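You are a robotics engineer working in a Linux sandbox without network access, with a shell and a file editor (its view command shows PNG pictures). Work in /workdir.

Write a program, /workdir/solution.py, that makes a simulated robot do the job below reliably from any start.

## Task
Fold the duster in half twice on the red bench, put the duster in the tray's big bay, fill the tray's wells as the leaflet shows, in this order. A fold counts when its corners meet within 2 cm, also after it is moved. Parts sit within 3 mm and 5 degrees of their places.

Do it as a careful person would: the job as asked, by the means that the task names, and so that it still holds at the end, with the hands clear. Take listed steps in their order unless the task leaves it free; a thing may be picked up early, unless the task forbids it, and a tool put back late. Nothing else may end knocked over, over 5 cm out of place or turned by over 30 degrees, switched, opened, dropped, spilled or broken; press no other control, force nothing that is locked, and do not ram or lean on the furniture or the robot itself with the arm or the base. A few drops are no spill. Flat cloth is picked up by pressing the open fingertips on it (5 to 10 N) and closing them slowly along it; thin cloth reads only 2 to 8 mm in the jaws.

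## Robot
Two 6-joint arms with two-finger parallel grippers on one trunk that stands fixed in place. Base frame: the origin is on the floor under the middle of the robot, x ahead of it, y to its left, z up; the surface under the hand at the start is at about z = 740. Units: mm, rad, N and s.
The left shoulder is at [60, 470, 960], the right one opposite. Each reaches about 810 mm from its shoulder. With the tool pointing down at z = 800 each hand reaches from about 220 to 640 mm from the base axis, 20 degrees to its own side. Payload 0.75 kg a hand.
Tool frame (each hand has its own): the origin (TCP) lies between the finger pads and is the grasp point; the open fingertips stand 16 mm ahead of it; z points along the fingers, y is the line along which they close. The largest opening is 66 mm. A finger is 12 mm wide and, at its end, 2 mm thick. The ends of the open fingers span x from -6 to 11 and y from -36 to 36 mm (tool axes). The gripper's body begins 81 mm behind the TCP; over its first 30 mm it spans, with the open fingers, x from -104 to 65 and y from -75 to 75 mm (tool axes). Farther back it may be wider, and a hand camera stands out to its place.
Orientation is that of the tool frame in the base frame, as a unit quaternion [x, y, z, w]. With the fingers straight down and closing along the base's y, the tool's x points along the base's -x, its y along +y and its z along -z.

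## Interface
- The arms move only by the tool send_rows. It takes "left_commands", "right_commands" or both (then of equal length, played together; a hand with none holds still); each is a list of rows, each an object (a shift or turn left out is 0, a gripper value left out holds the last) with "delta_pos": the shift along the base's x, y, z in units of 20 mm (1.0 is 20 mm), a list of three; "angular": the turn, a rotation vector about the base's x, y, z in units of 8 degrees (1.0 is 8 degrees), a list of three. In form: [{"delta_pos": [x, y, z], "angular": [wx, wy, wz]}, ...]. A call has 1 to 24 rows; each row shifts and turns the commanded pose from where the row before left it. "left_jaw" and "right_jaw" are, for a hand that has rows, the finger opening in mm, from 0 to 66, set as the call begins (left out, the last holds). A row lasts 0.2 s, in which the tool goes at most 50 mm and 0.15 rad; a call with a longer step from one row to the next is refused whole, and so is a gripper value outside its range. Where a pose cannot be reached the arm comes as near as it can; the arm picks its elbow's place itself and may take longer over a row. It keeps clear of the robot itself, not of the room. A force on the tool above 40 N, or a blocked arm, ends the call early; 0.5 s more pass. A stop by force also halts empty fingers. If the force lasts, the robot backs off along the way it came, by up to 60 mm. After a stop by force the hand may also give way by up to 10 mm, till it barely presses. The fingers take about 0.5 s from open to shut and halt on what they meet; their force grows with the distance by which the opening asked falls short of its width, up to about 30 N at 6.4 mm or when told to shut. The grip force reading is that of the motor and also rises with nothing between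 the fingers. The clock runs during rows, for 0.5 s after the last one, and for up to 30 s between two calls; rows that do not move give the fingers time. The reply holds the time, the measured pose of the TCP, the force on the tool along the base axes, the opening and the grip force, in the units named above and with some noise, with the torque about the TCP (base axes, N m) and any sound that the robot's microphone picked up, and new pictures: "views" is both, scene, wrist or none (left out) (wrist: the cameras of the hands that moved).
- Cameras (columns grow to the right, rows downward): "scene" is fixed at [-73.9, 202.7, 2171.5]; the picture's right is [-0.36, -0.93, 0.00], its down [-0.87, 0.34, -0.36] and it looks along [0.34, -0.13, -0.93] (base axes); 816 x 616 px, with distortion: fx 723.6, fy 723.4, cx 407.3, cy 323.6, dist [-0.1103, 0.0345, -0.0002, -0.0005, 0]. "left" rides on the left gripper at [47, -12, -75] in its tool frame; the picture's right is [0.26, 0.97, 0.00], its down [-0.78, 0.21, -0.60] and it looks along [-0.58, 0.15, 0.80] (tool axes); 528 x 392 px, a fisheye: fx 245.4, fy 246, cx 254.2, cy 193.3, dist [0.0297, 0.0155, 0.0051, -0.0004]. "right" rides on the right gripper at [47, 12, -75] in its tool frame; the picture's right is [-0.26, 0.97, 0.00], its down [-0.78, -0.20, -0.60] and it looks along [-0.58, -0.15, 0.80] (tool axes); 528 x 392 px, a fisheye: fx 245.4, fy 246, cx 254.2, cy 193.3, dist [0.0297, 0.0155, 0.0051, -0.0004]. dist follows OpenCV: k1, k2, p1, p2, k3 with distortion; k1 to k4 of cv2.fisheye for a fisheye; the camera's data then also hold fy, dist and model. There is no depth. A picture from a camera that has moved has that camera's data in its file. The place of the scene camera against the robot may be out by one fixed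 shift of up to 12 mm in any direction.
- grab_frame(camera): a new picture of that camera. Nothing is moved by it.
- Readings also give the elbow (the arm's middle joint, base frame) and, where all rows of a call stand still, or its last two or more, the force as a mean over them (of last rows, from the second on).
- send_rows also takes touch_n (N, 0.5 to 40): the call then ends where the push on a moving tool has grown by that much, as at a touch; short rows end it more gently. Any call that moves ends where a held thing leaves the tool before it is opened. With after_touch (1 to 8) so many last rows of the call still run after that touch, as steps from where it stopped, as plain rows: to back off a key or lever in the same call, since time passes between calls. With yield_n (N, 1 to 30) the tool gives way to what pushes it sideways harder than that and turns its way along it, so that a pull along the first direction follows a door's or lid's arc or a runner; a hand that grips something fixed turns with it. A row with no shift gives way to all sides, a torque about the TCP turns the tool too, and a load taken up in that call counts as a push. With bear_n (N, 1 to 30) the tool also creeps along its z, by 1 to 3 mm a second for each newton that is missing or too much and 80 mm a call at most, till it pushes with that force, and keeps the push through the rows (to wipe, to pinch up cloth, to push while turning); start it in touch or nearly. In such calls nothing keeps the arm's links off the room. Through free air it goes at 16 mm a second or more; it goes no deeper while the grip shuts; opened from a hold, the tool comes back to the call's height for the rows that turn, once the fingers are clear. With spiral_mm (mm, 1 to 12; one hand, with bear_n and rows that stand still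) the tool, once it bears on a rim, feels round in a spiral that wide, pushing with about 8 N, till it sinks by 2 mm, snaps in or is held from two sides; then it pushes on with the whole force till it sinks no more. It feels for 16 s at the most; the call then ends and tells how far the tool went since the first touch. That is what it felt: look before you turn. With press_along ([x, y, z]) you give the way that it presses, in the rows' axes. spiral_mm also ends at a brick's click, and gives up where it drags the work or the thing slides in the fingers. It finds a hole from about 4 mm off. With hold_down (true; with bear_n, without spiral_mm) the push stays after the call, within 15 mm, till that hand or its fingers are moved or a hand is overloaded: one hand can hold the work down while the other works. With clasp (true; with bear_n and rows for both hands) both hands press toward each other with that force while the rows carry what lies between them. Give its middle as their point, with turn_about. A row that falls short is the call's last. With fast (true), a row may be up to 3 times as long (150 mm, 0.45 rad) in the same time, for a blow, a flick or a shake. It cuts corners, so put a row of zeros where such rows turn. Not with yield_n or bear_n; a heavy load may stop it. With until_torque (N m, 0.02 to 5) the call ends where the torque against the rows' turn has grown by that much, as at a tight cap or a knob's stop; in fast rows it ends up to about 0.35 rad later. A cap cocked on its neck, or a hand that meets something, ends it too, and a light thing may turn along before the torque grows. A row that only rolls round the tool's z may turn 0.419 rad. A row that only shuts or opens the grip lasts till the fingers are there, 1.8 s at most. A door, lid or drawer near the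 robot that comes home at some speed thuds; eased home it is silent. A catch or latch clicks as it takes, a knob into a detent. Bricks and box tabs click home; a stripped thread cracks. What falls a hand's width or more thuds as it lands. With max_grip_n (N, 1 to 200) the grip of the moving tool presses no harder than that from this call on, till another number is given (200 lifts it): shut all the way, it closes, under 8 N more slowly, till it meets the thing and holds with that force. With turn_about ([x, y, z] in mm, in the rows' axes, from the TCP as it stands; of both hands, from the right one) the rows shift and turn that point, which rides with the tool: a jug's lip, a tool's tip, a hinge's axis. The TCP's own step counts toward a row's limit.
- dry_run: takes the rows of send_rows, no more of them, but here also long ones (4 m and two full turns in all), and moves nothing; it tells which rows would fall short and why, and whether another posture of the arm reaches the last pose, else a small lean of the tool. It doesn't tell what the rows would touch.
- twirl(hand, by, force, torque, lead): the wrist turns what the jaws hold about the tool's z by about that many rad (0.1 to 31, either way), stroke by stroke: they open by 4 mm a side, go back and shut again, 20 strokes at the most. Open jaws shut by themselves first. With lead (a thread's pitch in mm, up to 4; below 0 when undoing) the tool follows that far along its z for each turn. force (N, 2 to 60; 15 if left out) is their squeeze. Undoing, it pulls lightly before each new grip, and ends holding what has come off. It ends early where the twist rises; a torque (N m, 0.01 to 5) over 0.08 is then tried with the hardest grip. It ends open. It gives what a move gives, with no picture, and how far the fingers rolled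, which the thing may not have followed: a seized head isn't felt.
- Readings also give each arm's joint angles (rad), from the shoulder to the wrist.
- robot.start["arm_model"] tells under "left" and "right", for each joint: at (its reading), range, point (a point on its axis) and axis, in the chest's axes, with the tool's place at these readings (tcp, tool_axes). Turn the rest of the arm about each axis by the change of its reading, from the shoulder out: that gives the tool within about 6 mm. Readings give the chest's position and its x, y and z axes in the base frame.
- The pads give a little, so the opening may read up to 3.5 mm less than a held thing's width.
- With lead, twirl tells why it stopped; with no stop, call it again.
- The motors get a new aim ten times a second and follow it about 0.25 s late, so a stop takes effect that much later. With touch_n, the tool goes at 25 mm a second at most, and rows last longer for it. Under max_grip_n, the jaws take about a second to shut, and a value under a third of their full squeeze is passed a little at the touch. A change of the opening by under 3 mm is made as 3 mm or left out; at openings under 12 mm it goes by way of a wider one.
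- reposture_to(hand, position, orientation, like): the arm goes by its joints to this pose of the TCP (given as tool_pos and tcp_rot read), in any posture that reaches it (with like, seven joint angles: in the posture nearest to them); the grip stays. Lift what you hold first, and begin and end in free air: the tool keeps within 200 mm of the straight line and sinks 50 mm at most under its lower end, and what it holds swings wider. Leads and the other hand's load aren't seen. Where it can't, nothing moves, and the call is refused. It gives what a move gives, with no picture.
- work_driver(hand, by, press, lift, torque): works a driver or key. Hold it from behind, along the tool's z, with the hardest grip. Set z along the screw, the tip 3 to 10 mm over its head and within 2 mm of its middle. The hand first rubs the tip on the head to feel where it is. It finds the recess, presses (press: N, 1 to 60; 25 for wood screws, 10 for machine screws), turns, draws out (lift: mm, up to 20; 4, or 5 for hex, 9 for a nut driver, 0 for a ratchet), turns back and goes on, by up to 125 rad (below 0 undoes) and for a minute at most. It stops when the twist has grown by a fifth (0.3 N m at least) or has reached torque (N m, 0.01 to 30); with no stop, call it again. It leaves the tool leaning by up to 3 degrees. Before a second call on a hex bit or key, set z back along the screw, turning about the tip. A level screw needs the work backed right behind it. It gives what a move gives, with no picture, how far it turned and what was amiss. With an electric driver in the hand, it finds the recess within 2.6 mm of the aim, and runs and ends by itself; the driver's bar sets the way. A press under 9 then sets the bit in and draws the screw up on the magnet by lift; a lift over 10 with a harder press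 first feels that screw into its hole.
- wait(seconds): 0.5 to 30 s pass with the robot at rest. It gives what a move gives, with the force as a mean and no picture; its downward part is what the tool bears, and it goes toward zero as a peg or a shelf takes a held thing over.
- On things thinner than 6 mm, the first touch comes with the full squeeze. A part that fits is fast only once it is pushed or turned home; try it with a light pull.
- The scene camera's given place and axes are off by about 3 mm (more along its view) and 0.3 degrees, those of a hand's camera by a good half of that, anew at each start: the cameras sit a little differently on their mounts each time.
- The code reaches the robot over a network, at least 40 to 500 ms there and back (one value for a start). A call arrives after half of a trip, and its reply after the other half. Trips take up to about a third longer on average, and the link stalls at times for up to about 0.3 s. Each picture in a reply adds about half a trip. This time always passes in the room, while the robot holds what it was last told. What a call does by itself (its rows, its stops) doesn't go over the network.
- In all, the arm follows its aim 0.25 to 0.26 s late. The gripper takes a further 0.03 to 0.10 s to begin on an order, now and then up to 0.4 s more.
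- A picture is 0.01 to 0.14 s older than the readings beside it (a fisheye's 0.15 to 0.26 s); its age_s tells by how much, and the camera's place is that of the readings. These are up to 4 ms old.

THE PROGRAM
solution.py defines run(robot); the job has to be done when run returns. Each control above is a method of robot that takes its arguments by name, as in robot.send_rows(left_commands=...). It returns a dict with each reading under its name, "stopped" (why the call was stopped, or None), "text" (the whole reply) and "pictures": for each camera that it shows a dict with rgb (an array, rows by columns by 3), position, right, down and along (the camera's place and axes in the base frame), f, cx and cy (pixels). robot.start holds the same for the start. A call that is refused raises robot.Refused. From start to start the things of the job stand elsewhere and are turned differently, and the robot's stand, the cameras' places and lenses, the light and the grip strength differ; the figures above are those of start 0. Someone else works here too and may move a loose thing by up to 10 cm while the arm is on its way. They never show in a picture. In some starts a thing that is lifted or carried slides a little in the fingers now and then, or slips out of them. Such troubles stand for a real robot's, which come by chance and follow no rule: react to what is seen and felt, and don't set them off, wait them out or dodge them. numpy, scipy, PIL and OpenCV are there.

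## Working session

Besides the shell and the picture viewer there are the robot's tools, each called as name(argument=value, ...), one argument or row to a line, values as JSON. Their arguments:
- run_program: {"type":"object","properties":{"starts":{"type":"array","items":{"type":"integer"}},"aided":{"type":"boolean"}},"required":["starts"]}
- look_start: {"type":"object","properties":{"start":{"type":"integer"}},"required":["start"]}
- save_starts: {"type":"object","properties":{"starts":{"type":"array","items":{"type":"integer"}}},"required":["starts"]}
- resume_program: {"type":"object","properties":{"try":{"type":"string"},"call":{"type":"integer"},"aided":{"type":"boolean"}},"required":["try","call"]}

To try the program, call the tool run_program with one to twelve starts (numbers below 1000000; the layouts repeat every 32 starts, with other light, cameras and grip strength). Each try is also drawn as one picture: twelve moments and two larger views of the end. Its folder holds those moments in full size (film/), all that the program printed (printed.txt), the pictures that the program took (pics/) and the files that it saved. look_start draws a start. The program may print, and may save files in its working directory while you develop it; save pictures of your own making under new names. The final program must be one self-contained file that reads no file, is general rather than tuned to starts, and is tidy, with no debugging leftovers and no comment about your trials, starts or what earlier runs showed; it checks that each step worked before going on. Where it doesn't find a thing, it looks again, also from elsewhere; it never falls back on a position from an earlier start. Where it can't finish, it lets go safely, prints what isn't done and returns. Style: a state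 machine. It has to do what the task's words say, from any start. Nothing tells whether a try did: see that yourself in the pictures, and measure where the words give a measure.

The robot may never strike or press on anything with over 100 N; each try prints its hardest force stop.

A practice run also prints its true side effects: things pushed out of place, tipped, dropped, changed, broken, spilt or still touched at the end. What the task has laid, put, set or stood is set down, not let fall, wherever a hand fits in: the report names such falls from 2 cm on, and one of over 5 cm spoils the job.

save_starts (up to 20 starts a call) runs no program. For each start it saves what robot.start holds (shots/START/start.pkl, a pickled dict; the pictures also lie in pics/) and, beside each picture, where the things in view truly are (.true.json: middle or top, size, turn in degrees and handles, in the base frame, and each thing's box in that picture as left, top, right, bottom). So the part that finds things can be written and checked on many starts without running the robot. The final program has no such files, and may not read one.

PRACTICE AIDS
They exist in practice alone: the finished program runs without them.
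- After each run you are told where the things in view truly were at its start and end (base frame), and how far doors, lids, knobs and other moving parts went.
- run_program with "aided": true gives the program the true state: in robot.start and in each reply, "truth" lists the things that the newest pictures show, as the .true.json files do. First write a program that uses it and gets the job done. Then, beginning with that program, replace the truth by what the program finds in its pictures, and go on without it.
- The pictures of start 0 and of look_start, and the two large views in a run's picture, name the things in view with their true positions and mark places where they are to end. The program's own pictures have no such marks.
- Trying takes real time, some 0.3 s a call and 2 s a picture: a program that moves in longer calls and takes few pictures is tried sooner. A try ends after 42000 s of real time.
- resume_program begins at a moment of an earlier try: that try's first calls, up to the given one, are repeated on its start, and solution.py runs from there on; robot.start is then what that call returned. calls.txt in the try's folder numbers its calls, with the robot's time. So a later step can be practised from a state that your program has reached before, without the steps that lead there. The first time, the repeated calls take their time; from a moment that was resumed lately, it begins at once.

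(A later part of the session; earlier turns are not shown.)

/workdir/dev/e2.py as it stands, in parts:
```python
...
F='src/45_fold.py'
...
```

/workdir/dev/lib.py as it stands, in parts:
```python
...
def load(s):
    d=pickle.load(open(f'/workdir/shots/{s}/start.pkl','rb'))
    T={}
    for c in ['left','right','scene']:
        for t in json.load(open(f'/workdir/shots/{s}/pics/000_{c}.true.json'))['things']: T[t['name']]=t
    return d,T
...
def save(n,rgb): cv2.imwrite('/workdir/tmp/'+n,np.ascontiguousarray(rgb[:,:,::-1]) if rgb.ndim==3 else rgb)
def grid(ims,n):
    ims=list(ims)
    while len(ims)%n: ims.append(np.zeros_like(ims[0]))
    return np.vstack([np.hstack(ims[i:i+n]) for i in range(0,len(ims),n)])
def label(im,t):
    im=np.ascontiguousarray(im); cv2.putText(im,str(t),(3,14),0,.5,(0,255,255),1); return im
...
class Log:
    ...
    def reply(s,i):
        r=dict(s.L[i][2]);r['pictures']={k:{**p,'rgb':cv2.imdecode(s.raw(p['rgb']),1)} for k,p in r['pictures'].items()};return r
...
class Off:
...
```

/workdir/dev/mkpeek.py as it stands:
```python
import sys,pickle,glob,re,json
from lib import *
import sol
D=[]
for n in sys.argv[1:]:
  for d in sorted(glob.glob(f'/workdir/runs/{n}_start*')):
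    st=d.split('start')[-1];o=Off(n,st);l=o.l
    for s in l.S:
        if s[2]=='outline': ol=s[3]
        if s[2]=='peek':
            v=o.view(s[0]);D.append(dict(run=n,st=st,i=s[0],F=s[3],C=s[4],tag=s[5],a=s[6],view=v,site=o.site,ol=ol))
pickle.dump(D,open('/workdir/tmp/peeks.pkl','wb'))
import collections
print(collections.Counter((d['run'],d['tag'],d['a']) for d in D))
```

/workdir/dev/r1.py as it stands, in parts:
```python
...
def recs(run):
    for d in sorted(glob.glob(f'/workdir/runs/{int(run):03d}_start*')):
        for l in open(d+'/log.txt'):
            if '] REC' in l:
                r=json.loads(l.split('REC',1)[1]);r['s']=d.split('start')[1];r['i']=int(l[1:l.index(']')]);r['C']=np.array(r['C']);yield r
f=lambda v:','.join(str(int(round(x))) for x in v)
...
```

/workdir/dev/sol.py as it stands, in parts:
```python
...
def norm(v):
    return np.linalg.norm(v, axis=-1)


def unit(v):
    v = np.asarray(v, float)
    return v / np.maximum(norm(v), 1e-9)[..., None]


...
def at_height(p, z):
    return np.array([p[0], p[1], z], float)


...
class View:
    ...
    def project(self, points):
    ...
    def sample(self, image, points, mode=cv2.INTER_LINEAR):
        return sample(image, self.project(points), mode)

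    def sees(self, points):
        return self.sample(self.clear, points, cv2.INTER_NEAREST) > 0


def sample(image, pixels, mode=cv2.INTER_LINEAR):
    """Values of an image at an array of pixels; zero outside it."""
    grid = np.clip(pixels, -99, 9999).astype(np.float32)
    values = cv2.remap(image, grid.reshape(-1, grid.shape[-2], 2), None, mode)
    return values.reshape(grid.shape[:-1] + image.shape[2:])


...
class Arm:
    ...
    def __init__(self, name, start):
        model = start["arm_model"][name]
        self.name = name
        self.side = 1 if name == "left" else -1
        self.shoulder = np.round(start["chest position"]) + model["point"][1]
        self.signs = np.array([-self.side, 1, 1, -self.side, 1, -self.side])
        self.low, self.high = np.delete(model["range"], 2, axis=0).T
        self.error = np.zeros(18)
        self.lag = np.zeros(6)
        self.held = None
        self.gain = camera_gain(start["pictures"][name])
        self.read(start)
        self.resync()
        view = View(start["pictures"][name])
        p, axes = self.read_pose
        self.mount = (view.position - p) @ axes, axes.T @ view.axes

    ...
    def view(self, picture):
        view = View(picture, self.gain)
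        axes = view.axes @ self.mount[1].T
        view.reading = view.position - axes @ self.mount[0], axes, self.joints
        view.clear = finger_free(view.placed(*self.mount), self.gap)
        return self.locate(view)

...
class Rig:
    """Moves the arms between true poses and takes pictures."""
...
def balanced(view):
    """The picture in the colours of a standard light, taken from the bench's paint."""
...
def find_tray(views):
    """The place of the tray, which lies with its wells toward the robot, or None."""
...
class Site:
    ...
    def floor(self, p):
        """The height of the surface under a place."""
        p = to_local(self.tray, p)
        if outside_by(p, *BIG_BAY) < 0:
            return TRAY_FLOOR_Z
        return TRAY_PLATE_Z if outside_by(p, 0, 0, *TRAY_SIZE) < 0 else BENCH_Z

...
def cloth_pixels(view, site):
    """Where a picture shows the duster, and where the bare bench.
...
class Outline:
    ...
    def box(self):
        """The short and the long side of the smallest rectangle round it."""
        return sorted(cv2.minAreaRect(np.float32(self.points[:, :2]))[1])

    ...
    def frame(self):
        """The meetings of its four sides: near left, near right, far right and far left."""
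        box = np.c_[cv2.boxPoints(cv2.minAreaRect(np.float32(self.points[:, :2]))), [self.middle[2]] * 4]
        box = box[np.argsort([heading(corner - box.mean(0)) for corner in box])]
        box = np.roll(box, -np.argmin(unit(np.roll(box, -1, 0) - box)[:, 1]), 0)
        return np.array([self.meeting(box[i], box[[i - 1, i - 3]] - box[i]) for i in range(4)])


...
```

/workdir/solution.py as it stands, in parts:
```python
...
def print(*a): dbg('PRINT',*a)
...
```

View /workdir/tmp/a.png

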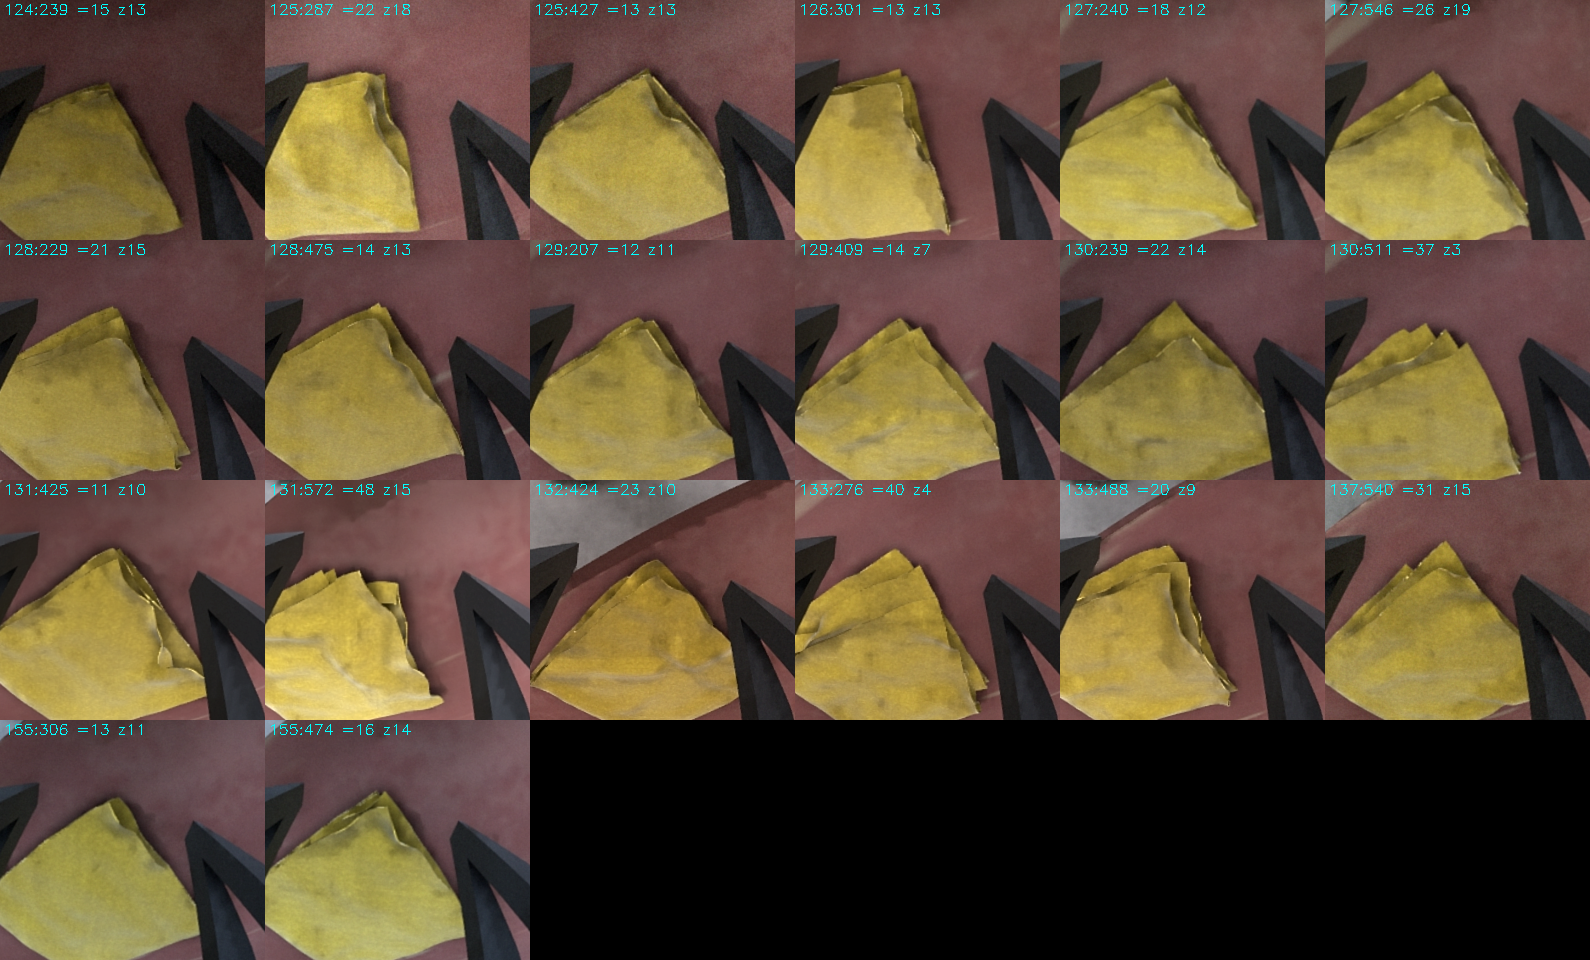

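```bash
cd /workdir/dev; grep -n "calib" src/*.py exp3*.py | head; cat src/35_survey.py; for d in /workdir/runs/05[567]_start*; do ls $d/log.pkl >/dev/null; done; grep -L "STATE find_parts" /workdir/runs/05[567]_start*/log.txt
```

```text
src/00_head.py:4:calibrated against the bench and the tray, so that its true pose is known.
src/30_world.py:116:# ---------------------------------------------------------------- bench, tray and calibration
src/30_world.py:226:def calibrate(rig, scene, hand_views, bench, tray):
src/35_survey.py:67:def calibration_tour(rig, site):
src/35_survey.py:84:    """Find the bench and the tray and calibrate the arms against them."""
src/35_survey.py:97:        for poses in calibration_tour(rig, site):
src/35_survey.py:99:        site.bench, site.tray, misses = calibrate(rig, scene, views, site.bench, site.tray)
src/35_survey.py:101:        keep("calib", site.bench, site.tray, rig.scene_error, rig.left.error, rig.right.error)
class Site:
    """Where the bench, the tray and the parts are."""

    def __init__(self, bench, tray):
        self.bench, self.tray = bench, tray
        self.parts = {}
        self.filled = []

    def with_tray(self, place):
        site = copy.copy(self)
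        site.tray = place
        return site

    def on_bench(self, x, y, z=BENCH_Z):
        return to_world(self.bench, (x, y, z))

    def on_tray(self, x, y, z=TRAY_PLATE_Z):
        return to_world(self.tray, (x, y, z))

    @property
    def front(self):
        """The x of the bench's near edge."""
        return self.on_bench(-BENCH_SIZE[0] / 2, -self.bench[1])[0]

    @property
    def lane(self):
        """The y at which the duster is worked on: beside the tray, where both hands reach."""
        return max(45.0, to_world(self.tray, TRAY_OUTER_EDGES[:, 0])[:, 1].max() + DUSTER / 2 + 20)

    @property
    def hem(self):
        """The x at which the duster's near hem is laid: on the bench and clear of the robot."""
        return max(self.front + 25, 312.0)

    @property
    def strip_y(self):
        """Where the once folded duster is laid for both hands to reach its right end."""
        return 200 - 0.4 * self.hem

    def floor(self, p):
        """The height of the surface under a place."""
        p = to_local(self.tray, p)
        if outside_by(p, *BIG_BAY) < 0:
            return TRAY_FLOOR_Z
        return TRAY_PLATE_Z if outside_by(p, 0, 0, *TRAY_SIZE) < 0 else BENCH_Z

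    def tray_block(self, x, y, length, width, top):
        return Block((*self.on_tray(x, y)[:2], self.tray[2]), (length, width), top)

    def fixtures(self):
        """The tray, its plate of wells, and the space behind it, where the leaflet slopes back."""
        return [Block(self.tray, TRAY_SIZE, TRAY_RIM_Z, (BIG_BAY, WELL_BAY)),
                self.tray_block(*WELL_BAY, TRAY_PLATE_Z - 3)] + [
            self.tray_block(420 + back, 0, 400, 660, BENCH_Z + top) for back, top in ((0, 100), (25, 190), (50, 285))]

    def blocks(self, but=None):
        return self.fixtures() + [part.block() for name, part in self.parts.items() if name != but]


def take_views(rig, poses):
    poses = {arm: [pose] for arm, pose in poses.items() if pose is not None}
    if poses:
        rig.move(poses, speed=220, rest=2)
    return [(arm, rig.look(arm)) for arm in poses]


def calibration_tour(rig, site):
    """Pairs of poses, spread over where the hands will work, that face the landmarks."""
    wells, bay = site.on_tray(-110, 0), site.on_tray(30, 0)
    near_left, far_left = site.on_bench(-300, 600), site.on_bench(300, 600)
    middle = site.on_bench(-330, 0)
    left = [((-250, 130, 930), wells), ((-120, 200, 1010), wells), ((-240, 420, 920), near_left),
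            ((-80, 480, 920), near_left), ((60, 440, 930), far_left), ((-40, 260, 900), middle),
            ((-290, 300, 900), middle), ((-300, 560, 900), far_left), ((0, 300, 900), far_left)]
    right = [((-150, -110, 880), wells), ((-40, -100, 880), wells), ((-170, 0, 840), wells),
             ((-130, 90, 850), wells), ((-160, 230, 890), wells), ((-30, 250, 900), wells),
             ((20, 60, 870), wells), ((-190, 60, 960), bay), ((-140, 340, 920), bay)]
    for (a, a_target), (b, b_target) in zip(left, right):
        yield {rig.left: rig.left.gazing(site.on_bench(*a), a_target),
               rig.right: rig.right.gazing(site.on_tray(*b), b_target)}


def survey(rig):
    """Find the bench and the tray and calibrate the arms against them."""
    views = []
    for rounds in ([(370, 270, -45), (340, 440, 20)], [(440, 230, 0), (300, 350, -80)]):
        for x, y, yaw in rounds:
            views += take_views(rig, {arm: arm.eased(np.array([x, arm.side * y, 1040.0]),
                                                     arm.side * yaw * DEG) for arm in rig.arms})
        views += take_views(rig, {arm: arm.rest for arm in rig.arms})
        scene = rig.overview()
        seen = [scene, scene] + [view for _, view in views]
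        site = Site(find_bench(seen), find_tray(seen))
        dbg("coarse", site.bench, site.tray)
        if site.bench is None or site.tray is None:
            continue
        for poses in calibration_tour(rig, site):
            views += take_views(rig, poses)
        site.bench, site.tray, misses = calibrate(rig, scene, views, site.bench, site.tray)
        dbg("fine", site.bench, site.tray, misses * 10, rig.scene_error, rig.left.error, rig.right.error)
        keep("calib", site.bench, site.tray, rig.scene_error, rig.left.error, rig.right.error)
        if np.percentile(misses, 75) < 0.6:
            return site, [arm.locate(view) for arm, view in views]
    raise Trouble("the bench and the tray were not found")
/workdir/runs/055_start101/log.txt
```

```bash
cd /workdir/dev; cat /workdir/runs/055_start101/log.txt | cut -c1-220 | head -20; diff <(sed -n '/^def find_bench/,/^def calibrate/p' /workdir/runs/055_start101/solution.py) <(sed -n '/^def find_bench/,/^def calibrate/p' sol.py); sed -i 's/    st=d.split(.start.)\[-1\];o=Off(n,st);l=o.l/    if "STATE find_parts" not in open(d+"\/log.txt").read(): continue\n&/' mkpeek.py; python3 mkpeek.py 055 056 057; ls -la /workdir/tmp/peeks.pkl
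```

```text
[0] STATE survey None call 0 t 0
[10] tray score 0.32
[10] coarse [630.  10.   0.] None
[20] tray score 0.16
[20] coarse [630.  10.   0.] None
[20] PRINT survey: the bench and the tray were not found
[20] STATE survey None call 20 t 20
[30] tray score 0.32
[30] coarse [630.  10.   0.] None
[40] tray score 0.16
[40] coarse [630.  10.   0.] None
[40] PRINT survey: the bench and the tray were not found
[40] STATE survey None call 40 t 41
[50] tray score 0.31
[50] coarse [630.  10.   0.] None
[60] tray score 0.16
[60] coarse [630.  10.   0.] None
[60] PRINT survey: the bench and the tray were not found
[60] STATE survey None call 60 t 61
[70] tray score 0.32
Counter({('055', 'X', 0): 22, ('055', 'X', 25): 22, ('056', 'X', 0): 20, ('056', 'Y', 0): 20, ('057', 'X', 0): 20, ('057', 'X', 2): 20, ('057', 'X', 1): 17, ('055', 'near', 0): 12, ('055', 'near', 25): 12, ('057', 'near', 0): 12, ('056', 'near', 0): 7})
-rw-r--r-- 1 agent agent 153952814 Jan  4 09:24 /workdir/tmp/peeks.pkl
```

```bash
cd /workdir/dev; diff /workdir/runs/055_start101/solution.py sol.py | grep -n "^[0-9]" | head -8; diff /workdir/runs/055_start101/solution.py sol.py | head -40; cat > q9.py <<'P'
from lib import *
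import sol,types
sol.VERBOSE=True
l=Log(55,101);g=sol.Rig(types.SimpleNamespace(start=l.reply(0)))
o=Off.__new__(Off);o.l=l;o.rig=g
V=[o.view(i) for i in range(1,11) if l.L[i][2]['pictures']]
print(len(V));seen=[V[-1]]+V
print(sol.find_tray(seen))
P
python3 q9.py
```

```text
1:130c130
5:132,133c132,133
11:222a223
13:322c323
17:386a388
19:455c457
23:662a665,667
27:678a684,692
130c130
<     """A picture with its camera's place and lens."""
---
>     """A picture with its camera's place and lens, and the gain that undoes its colour cast."""
132,133c132,133
<     def __init__(self, picture):
<         self.rgb = np.ascontiguousarray(picture["rgb"])
---
>     def __init__(self, picture, gain=1.0):
>         self.rgb, self.gain = np.ascontiguousarray(picture["rgb"]), gain
222a223
>         self.gain = camera_gain(start["pictures"][name])
322c323
<         view = View(picture)
---
>         view = View(picture, self.gain)
386a388
>         self.scene_gain = camera_gain(robot.start["pictures"]["scene"])
455c457
<         view = View(picture).nudged(self.scene_error)
---
>         view = View(picture, self.scene_gain).nudged(self.scene_error)
662a665,667
> PAINT = np.array([100, 65, 63.5])       # the bench's colour in a standard light
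> 
> 
678a684,692
> def camera_gain(picture):
>     """The gain that gives the bench, the only large red thing in the picture, its standard colour."""
>     small = cv2.blur(np.float32(picture["rgb"]), (5, 5))[::4, ::4].reshape(-1, 3)
>     small = small[small.sum(1) > 0.3 * np.percentile(small.sum(1), 75)]
>     red, yellow = hues(small)
>     redness = red - 1.4 * yellow
>     return PAINT / np.median(small[abs(redness - np.percentile(redness, 96.5)) < 0.1], axis=0)
> 
> 
681c695
<     rgb = view.rgb.astype(np.float32)
---
>     rgb = np.float32(view.rgb * view.gain)
7
tray score 0.6946966052055359
[ 510.   -328.     -0.07]
```

```bash
cd /workdir/dev; cat > v15.py <<'P'
# v15.py run tag a : peeks with true corners
import sys,pickle
from lib import *
import sol
D=pickle.load(open('/workdir/tmp/peeks.pkl','rb'));ims=[]
for d in D:
    if d['run'] in sys.argv[1] and d['tag']==sys.argv[2] and d['a']==int(sys.argv[3]):
        v=d['view'];C=d['C'];c=v.project(d['F'][0]);im=np.uint8(np.clip(sol.balanced(v)*1.1,0,255))
        im=cv2.resize(cv2.getRectSubPix(im,(150,130),(float(c[0]),float(c[1])+15)),None,fx=2,fy=2,interpolation=cv2.INTER_CUBIC)
        for p in (v.project(C)-c+[75,50])*2: cv2.circle(im,tuple(int(x) for x in p),2,(0,0,255),-1)
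        ims.append(label(im,f"{d['st']}:{d['i']} ={np.linalg.norm(C[:,None]-C,axis=-1).max():.0f} z{np.ptp(C[:,2]):.0f}"))
        last=v.position-d['F'][0]
print(last)
save('a.png',grid(ims,5))
P
python3 v15.py 057 X 1; cp /workdir/tmp/a.png /workdir/tmp/b.png;  python3 v15.py 057 X 2
```

```text
[  5.63 124.47  65.68]
[-36.34 -32.39 143.6 ]
```

View /workdir/tmp/b.png

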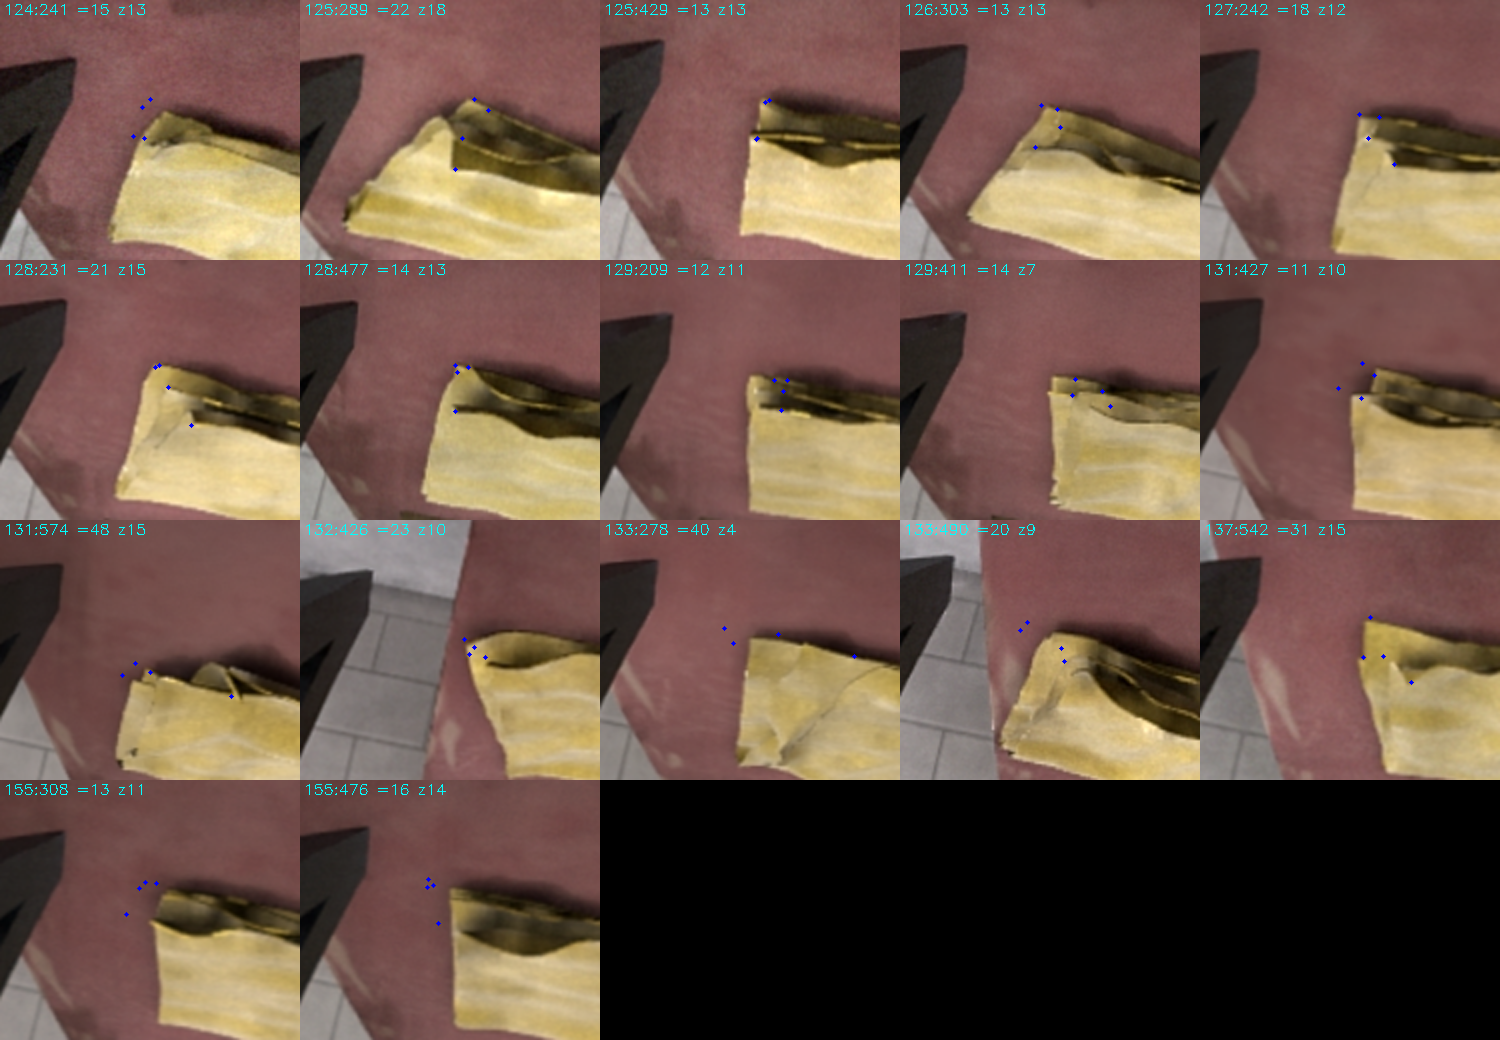

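View /workdir/tmp/a.png

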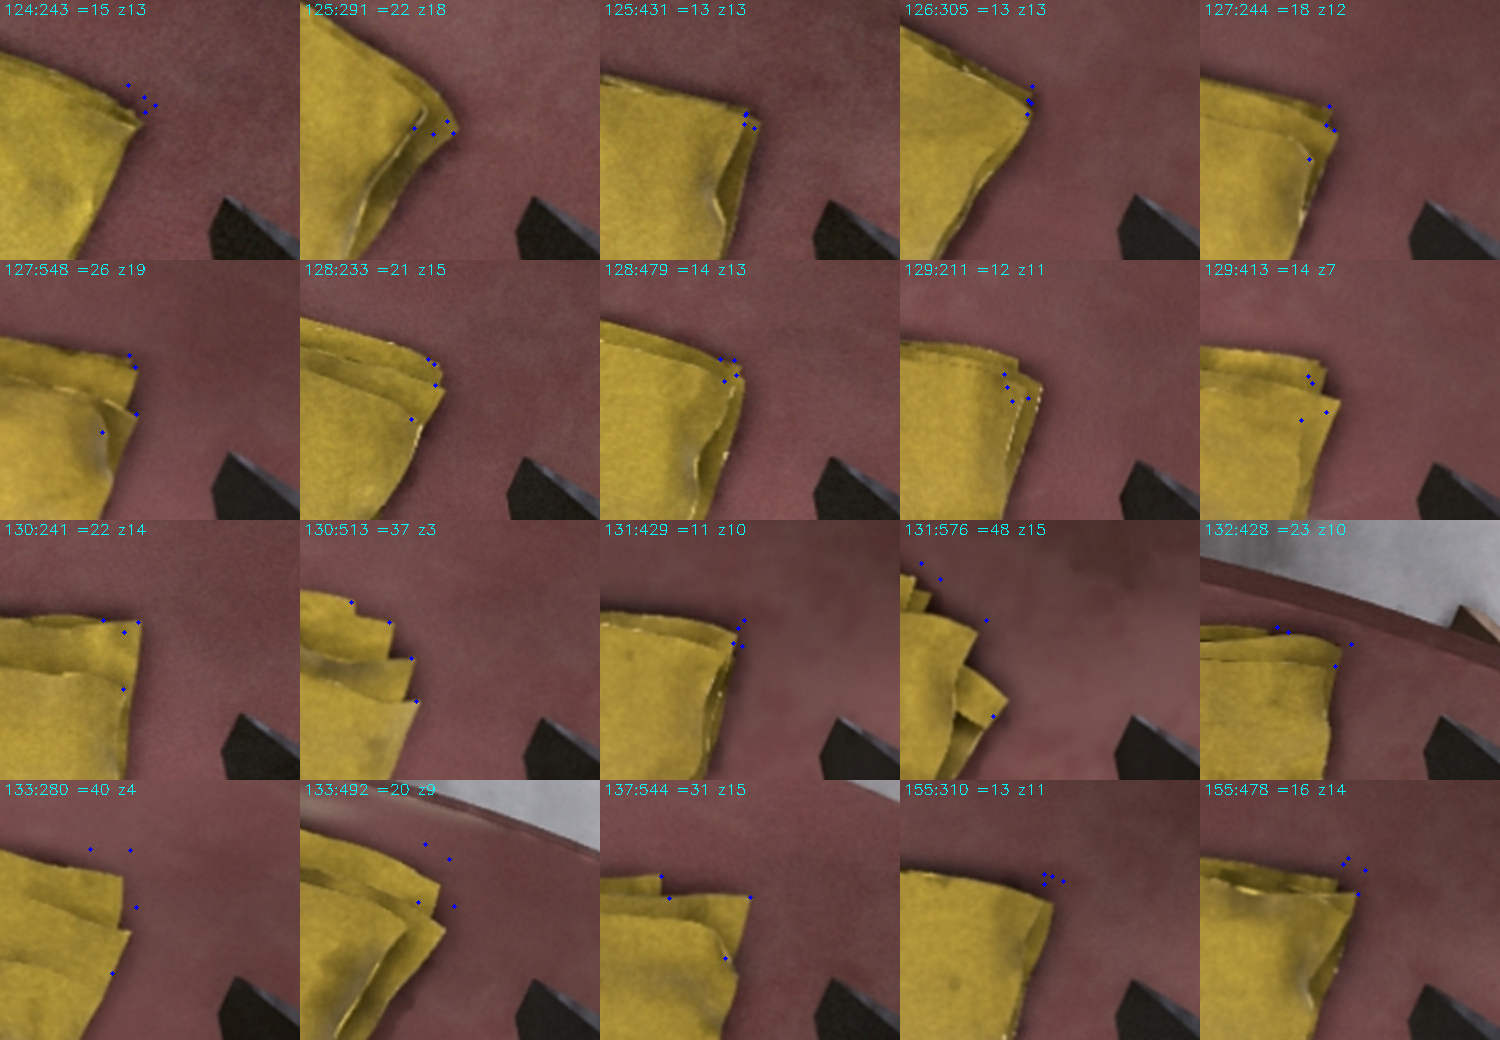

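```bash
cd /workdir/dev; cat > v16.py <<'P'
# v16.py runs tags a : rectified edge maps
import sys,pickle
from lib import *
import sol
from sol import *
D=pickle.load(open('/workdir/tmp/peeks.pkl','rb'));ims=[]
for d in D:
    if d['run'] in sys.argv[1] and d['tag'] in sys.argv[2] and d['a']==int(sys.argv[3]):
        v=d['view'];C=d['C'];F=d['F'];w=unit(F[[3,1]]-F[0]);z=d['site'].floor(F.mean(0))+3
        s=np.arange(-20,80,.5);P=at_height(F[0],z)+s[:,None,None]*w[0]+s[None,:,None]*w[1]
        L=np.log(balanced(v)[...,:2].mean(-1)+5)
        g=np.hypot(*[ndimage.gaussian_filter(L,1.0,order=o) for o in((0,1),(1,0))])
        im=np.uint8(np.clip(v.sample(g,P)*255/.04,0,255));im=np.dstack([im]*3);im[~v.sees(P)]=(60,0,0)
        ims.append(label(im,f"{d['st']}:{d['i']} ={np.linalg.norm(C[:,None]-C,axis=-1).max():.0f} z{np.ptp(C[:,2]):.0f}"))
save('a.png',grid(ims,8))
P
python3 v16.py 056,057 X 0
```

```text
(no output)
```

View /workdir/tmp/a.png

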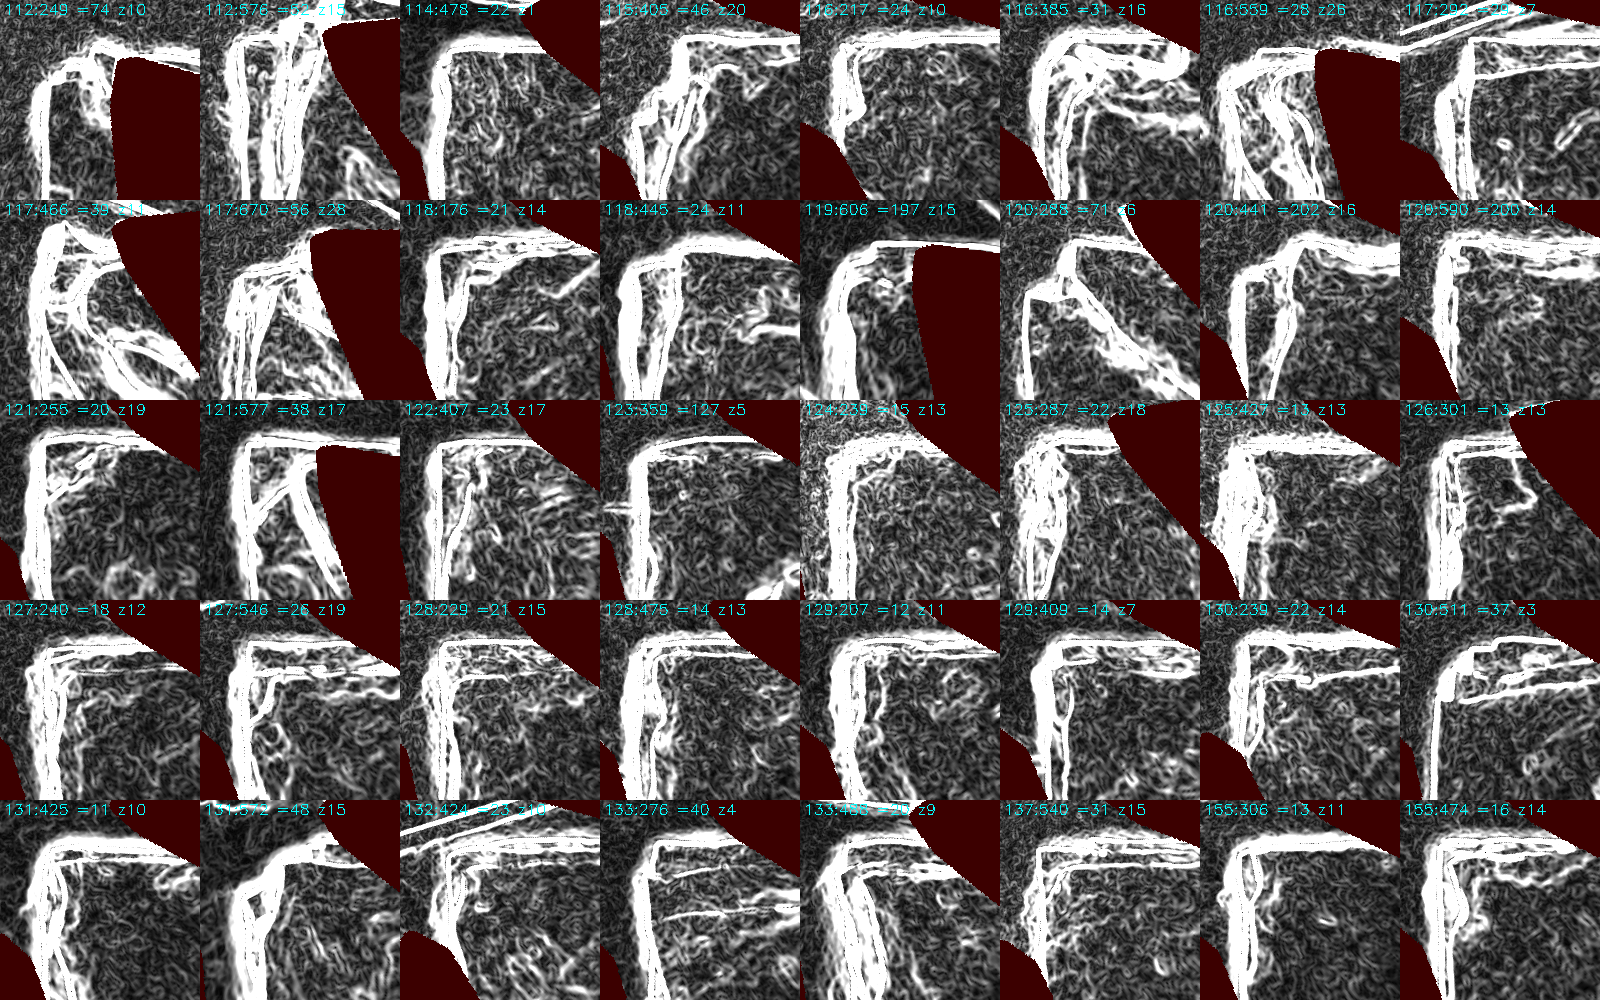

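```bash
cd /workdir/dev; cat > fr.py <<'P'
import sys,pickle
from lib import *
import sol
from sol import *
def fringe(view, site, frame, dbg=None):
    z = site.floor(frame.mean(0)) + 3
    ways = unit(frame[[3, 1]] - frame[0])
    shade = cv2.GaussianBlur(np.log(balanced(view)[..., :2].mean(-1) + 5), (0, 0), 0.8)
    cloth = np.float32(cloth_pixels(view, site)[0])
    depth, run, slope = np.arange(-25, 60, 0.5), np.arange(16, 56, 1.0), np.arange(-0.3, 0.31, 0.04)
    out=[]
    for inward, way in (ways, ways[::-1]):
        lines = (at_height(frame[0], z) + run[:, None] * way
                 + (depth[:, None, None] + slope[:, None] * (run - 16))[..., None] * inward)
        seen = view.sees(lines)
        inside = (view.sample(cloth, lines) * seen).sum(2) / np.maximum(seen.sum(2),1)
        steps = np.gradient(view.sample(shade, lines), 0.5, axis=0)
        noise = np.median(abs(steps[(inside>0.99)[...,None]&seen]))
        st = ndimage.maximum_filter1d(abs(steps),3,axis=0)
        st = np.where(seen, st, np.nan)
        sharp = np.nan_to_num(np.nanpercentile(st, 30, axis=2))*(seen.mean(2)>.4)
        mean = abs((steps*seen).sum(2)/np.maximum(seen.sum(2),15))
        first = depth[np.argmax((inside>0.5)[:,len(slope)//2])]
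        out.append((first,noise,sharp.max(1),mean.max(1)))
    return depth,out
if __name__=='__main__':
  import warnings;warnings.simplefilter('ignore')
  D=pickle.load(open('/workdir/tmp/peeks.pkl','rb'));R=[]
  for d in D:
    if d['a']==0:
        C=d['C'];box=sorted(cv2.minAreaRect(np.float32(d['ol'][:,:2]))[1])
        if box[1]>float(sys.argv[1]) or d['tag'] not in sys.argv[2]: continue
        depth,o=fringe(d['view'],d['site'],d['F'])
        t=''
        for first,noise,sh,me in o:
            t+=f' | f{first:4.0f} n{noise*1000:.0f} '+' '.join('%3.0f'%(depth[sh>th].max(initial=-25)-first) for th in (.012,.016,.022))+' ;'+' '.join('%3.0f'%(depth[me>th].max(initial=-25)-first) for th in (.012,.018,.025))
        R.append((np.linalg.norm(C[:,None]-C,axis=-1).max(),f"{d['st']}:{d['i']}{d['tag'][0]} xy{np.linalg.norm((C[:,None]-C)[...,:2],axis=-1).max():3.0f} b{box[0]:.0f},{box[1]:.0f}"+t))
  for r in sorted(R): print('%3.0f'%r[0],r[1])
P
python3 fr.py 170 X
```

```text
 11 131:425X xy  9 b161,166 | f   4 n8  20  16  14 ; 18  16  13 | f   2 n9  32  24  22 ; 24  22  20
 12 129:207X xy  9 b160,161 | f   0 n10  48  30  14 ; 36  16  14 | f   4 n10  50  23  22 ; 50  23  22
 12 106:441X xy  6 b160,165 | f   4 n7  44  10  10 ; 14  13  12 | f   0 n8  30  23  22 ; 25  22  21
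 13 155:306X xy  6 b161,162 | f   2 n7  33  10   8 ; 12  12  12 | f   2 n9  22  21  18 ; 21  20  18
 13 111:262X xy 10 b163,164 | f   4 n8  46  10   8 ; 46  12  12 | f   2 n9  57  20  14 ; 20  19  18
 13 125:427X xy  3 b162,163 | f   3 n9  49  18  10 ; 49  14  14 | f  -2 n11  43  30  25 ; 28  28  26
 13 126:301X xy  7 b163,163 | f   2 n9  43  34  10 ; 44  38  36 | f   1 n10  40  20  17 ; 46  39  18
 14 128:475X xy  7 b162,165 | f   0 n9  51  23  12 ; 18  16  14 | f   0 n11  59  27  24 ; 27  26  24
 14 129:409X xy 12 b163,165 | f   1 n9  32  24  20 ; 32  22  16 | f   4 n9  53  18  18 ; 20  20  18
 15 124:239X xy  7 b163,163 | f   1 n11  57  38  17 ; 32  18  16 | f   0 n11  54  26  21 ; 49  19  16
 16 155:474X xy  7 b159,160 | f   0 n9  52  24  22 ; 42  26  22 | f   0 n10  30  26  24 ; 26  26  24
 17 100:398X xy 10 b161,164 | f   1 n7  22  13  13 ; 22  20  14 | f   4 n6  15  14  10 ; 21  15  14
 18 127:240X xy 13 b160,163 | f   4 n9  34  32  29 ; 49  31  15 | f   4 n9  36  25  18 ; 26  26  18
 18 107:557X xy  9 b162,163 | f   2 n12  56  36  34 ; 56  38  34 | f  -2 n13  47  35  31 ; 38  34  21
 18 107:723X xy 12 b161,163 | f   2 n9  42  21  16 ; 25  18  17 | f   0 n10  40  26  25 ; 30  26  25
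 19 106:734X xy 11 b163,165 | f   2 n14  58  48  22 ; 58  44  32 | f  -2 n12  58  26  19 ; 57  46  45
 20 133:488X xy 18 b163,163 | f   0 n12  58  28  25 ; 58  29  29 | f   3 n13  56  50  28 ; 55  50  27
 20 121:255X xy 11 b158,162 | f  -2 n8  28  16  16 ; 30  24  14 | f   0 n8  32  18  16 ; 44  16  16
 21 105:475X xy 21 b162,164 | f  -0 n13  58  48  40 ; 58  29  28 | f   0 n13  56  38  18 ; 38  24  21
 21 128:229X xy 14 b163,163 | f   0 n12  55  38  28 ; 47  38  20 | f   1 n12  54  36  33 ; 54  52  18
 21 118:176X xy 21 b159,169 | f  -1 n13  60  50  24 ; 55  26  23 | f   0 n11  57  28  18 ; 44  30  18
 22 125:287X xy 12 b159,164 | f   0 n10  56  38  10 ; 38  26  10 | f  -2 n11  62  36  24 ; 62  30  23
 22 130:239X xy 17 b161,163 | f   2 n12  52  48  27 ; 44  39  27 | f   2 n14  56  40  23 ; 58  26  17
 22 114:478X xy 22 b168,170 | f   4 n11  50  28   8 ; 51  12  12 | f   2 n13  58  45  42 ; 49  42  27
 23 132:424X xy 22 b162,167 | f   0 n11  53  34  20 ; 60  18  16 | f   5 n9  46  17  12 ; 44  16  16
 23 102:464X xy 23 b161,163 | f   2 n12  51  26  25 ; 48  26  22 | f   2 n12  58  56  14 ; 58  26  13
 24 118:445X xy 23 b165,169 | f   5 n12  54  42  42 ; 54  40  14 | f  -2 n15  61  54  34 ; 62  34  27
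 24 111:484X xy 20 b163,163 | f   0 n11  41  38  35 ; 38  36  31 | f   0 n13  58  35  32 ; 50  34  32
 25 103:278X xy 22 b163,166 | f  -2 n12  58  38  30 ; 46  44  33 | f  -0 n12  60  26  25 ; 58  30  26
 26 127:546X xy 18 b164,169 | f   2 n13  58  36  28 ; 58  36  35 | f   3 n11  52  22  20 ; 36  22  17
 27 108:388X xy 24 b162,167 | f   0 n11  56  32  22 ; 40  30  28 | f  -0 n11  58  52  16 ; 59  23  12
 28 116:559X xy 20 b160,163 | f   4 n19  55  54  46 ; 55  55  46 | f  -2 n30  49  49  49 ; 52  52  52
 29 111:730X xy 20 b159,160 | f   0 n12  50  47  28 ; 49  31  30 | f   0 n11  58  26  24 ; 32  26  26
 29 110:694X xy 22 b161,167 | f   0 n14  58  42  36 ; 49  36  34 | f   0 n14  59  54  46 ; 46  38  36
 35 104:566X xy 34 b161,170 | f   0 n9  36  30  27 ; 60  28  26 | f  -0 n11  54  48  41 ; 48  39  12
 37 130:511X xy 37 b167,168 | f  -0 n12  40  36  36 ; 37  36  36 | f  -2 n10  48  36  12 ; 49  47  13
 38 121:577X xy 34 b158,169 | f   1 n23  58  58  54 ; 58  58  56 | f   4 n26  46  46  46 ; 54  53  53
 39 117:466X xy 38 b154,163 | f   5 n19  54  54  54 ; 54  54  52 | f   2 n16  58  58  28 ; 58  58  58
127 123:359X xy127 b162,170 | f  -1 n9  40  38  13 ; 35  15  12 | f   1 n9  53  42   8 ; 53  42  13
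200 120:590X xy200 b162,164 | f   0 n12  54  44  20 ; 48  46  18 | f   2 n11  52  46  11 ; 36  14  13
```

```bash
cd /workdir/dev; cat > q9.py <<'P'
from r1 import *
for n in('055','056','057'):
  for r in recs(n):
    C=r['C'];d=round(np.linalg.norm(C[:,None]-C,axis=-1).max())
    if r['tag'] in('X','Y') and 'box' in r: X=(d,r['box'])
    if r['tag']=='near': print(r['s'],X[0],f(X[1]),'>',d,f(r['box']),'mid',f(r['mid']),end=' ; ')
P
python3 q9.py; grep -h " bay " /workdir/runs/05[567]*/log.txt | awk '{printf "%s ", $3}'; grep -n "BIG_BAY\s*[=,]" src/30_world.py | head -3; cat exp31.py
```

```text
100 17 161,164 > 20 167,172 mid 57,-16,754 ; 103 34 156,174 > 107 136,194 mid 76,7,754 ; 105 21 162,164 > 22 169,170 mid 62,-8,754 ; 106 21 166,172 > 23 165,172 mid 63,11,754 ; 106 12 160,165 > 26 166,169 mid 59,15,754 ; 106 19 163,165 > 23 165,169 mid 62,-2,754 ; 107 18 162,163 > 19 164,165 mid 62,2,754 ; 107 18 161,163 > 21 166,174 mid 57,-13,754 ; 108 27 162,166 > 34 171,175 mid 72,5,754 ; 110 19 159,171 > 21 165,172 mid 58,-16,754 ; 111 13 163,164 > 36 171,178 mid 62,8,754 ; 111 24 163,163 > 24 165,169 mid 51,15,754 ; 117 24 154,163 > 36 112,214 mid 86,14,754 ; 118 23 159,169 > 26 168,170 mid 59,-3,754 ; 118 24 165,169 > 23 169,172 mid 66,12,754 ; 121 17 158,162 > 17 168,174 mid 57,-16,754 ; 121 33 158,170 > 50 130,196 mid 89,12,754 ; 122 26 164,174 > 29 164,189 mid 56,-9,754 ; 123 127 162,170 > 121 172,177 mid 56,-6,754 ; 124 15 163,163 > 17 168,172 mid 60,-10,754 ; 126 13 163,163 > 14 168,174 mid 61,-7,754 ; 127 18 160,163 > 13 163,174 mid 50,-17,754 ; 127 26 164,169 > 24 168,175 mid 56,-10,754 ; 128 21 162,163 > 21 164,171 mid 66,7,754 ; 128 14 162,165 > 15 168,169 mid 52,-15,754 ; 130 22 161,162 > 20 165,173 mid 49,-20,754 ; 131 48 163,172 > 45 163,177 mid 67,13,754 ;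 132 23 162,167 > 23 170,174 mid 60,8,754 ; 133 20 162,163 > 18 165,171 mid 58,-6,754 ; 155 13 161,162 > 13 169,175 mid 54,-16,754 ; 155 16 159,160 > 19 166,174 mid 63,-8,754 ; -4.92 432.80 421.17 -9.48 356.62 362.37 -12.33 -6.42 -10.63 -19.19 437.19 -22.11 -7.39 -4.35 403.41 -3.53 428.90 -12.54 -5.02 313.25 -6.30 413.99 -17.29 -4.59 -6.66 3.29 -9.38 -10.11 -9.43 -16.23 -3.04 -8.78 -9.35 -5.00 -0.51 -7.80 -10.76 -14.63 -5.89 -10.49 71:                                                     for bay in (BIG_BAY, WELL_BAY)])

class Job3(Job):
    def peek(s,tag,**k):
        g=s.rig;F=s.outline.frame();L=g.left;d=unit(F[2]-F[0])
        for yaw,h,t,a in ((-45,60,0,25),(-70,14,25,-35)):
            p=L.eased(F[0]+along(yaw*DEG)*a+UP*h,yaw*DEG,leaning(yaw*DEG,t*DEG),tip=TIP,most=0)
            if p and room(p,OPEN,s.site.blocks())>5: travel(g,{L:p},jaws={L:OPEN});g.look(L);keep('peek',F)
        rec(tag,F=F,**k);travel(g,{L:L.rest})
    def smooth(s):
        global WIPE_HEIGHT
        WIPE_HEIGHT=int(RNG.choice([4,1]));rec('F2',h=WIPE_HEIGHT)
        return Job.smooth(s)
    def stow(s):
        if s.tried('stow')==1: s.peek('X',box=np.array(s.outline.box()))
        return Job.stow(s)
    def check_bay(s):
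        r=Job.check_bay(s);rec('near');return r
    def read_duster(s): return 'done' if s.rig.robot.tt>800 else Job.read_duster(s)
    def next_part(s): return 'done' if s.rig.robot.tt>1400 else Job.next_part(s)
def run(robot):
    global RNG
    RNG=np.random.default_rng(int(abs(robot.start['left_tool_pos'][0])*1000+robot.start['right_tool_pos'][2]*10))
    Job3(robot).work()
```

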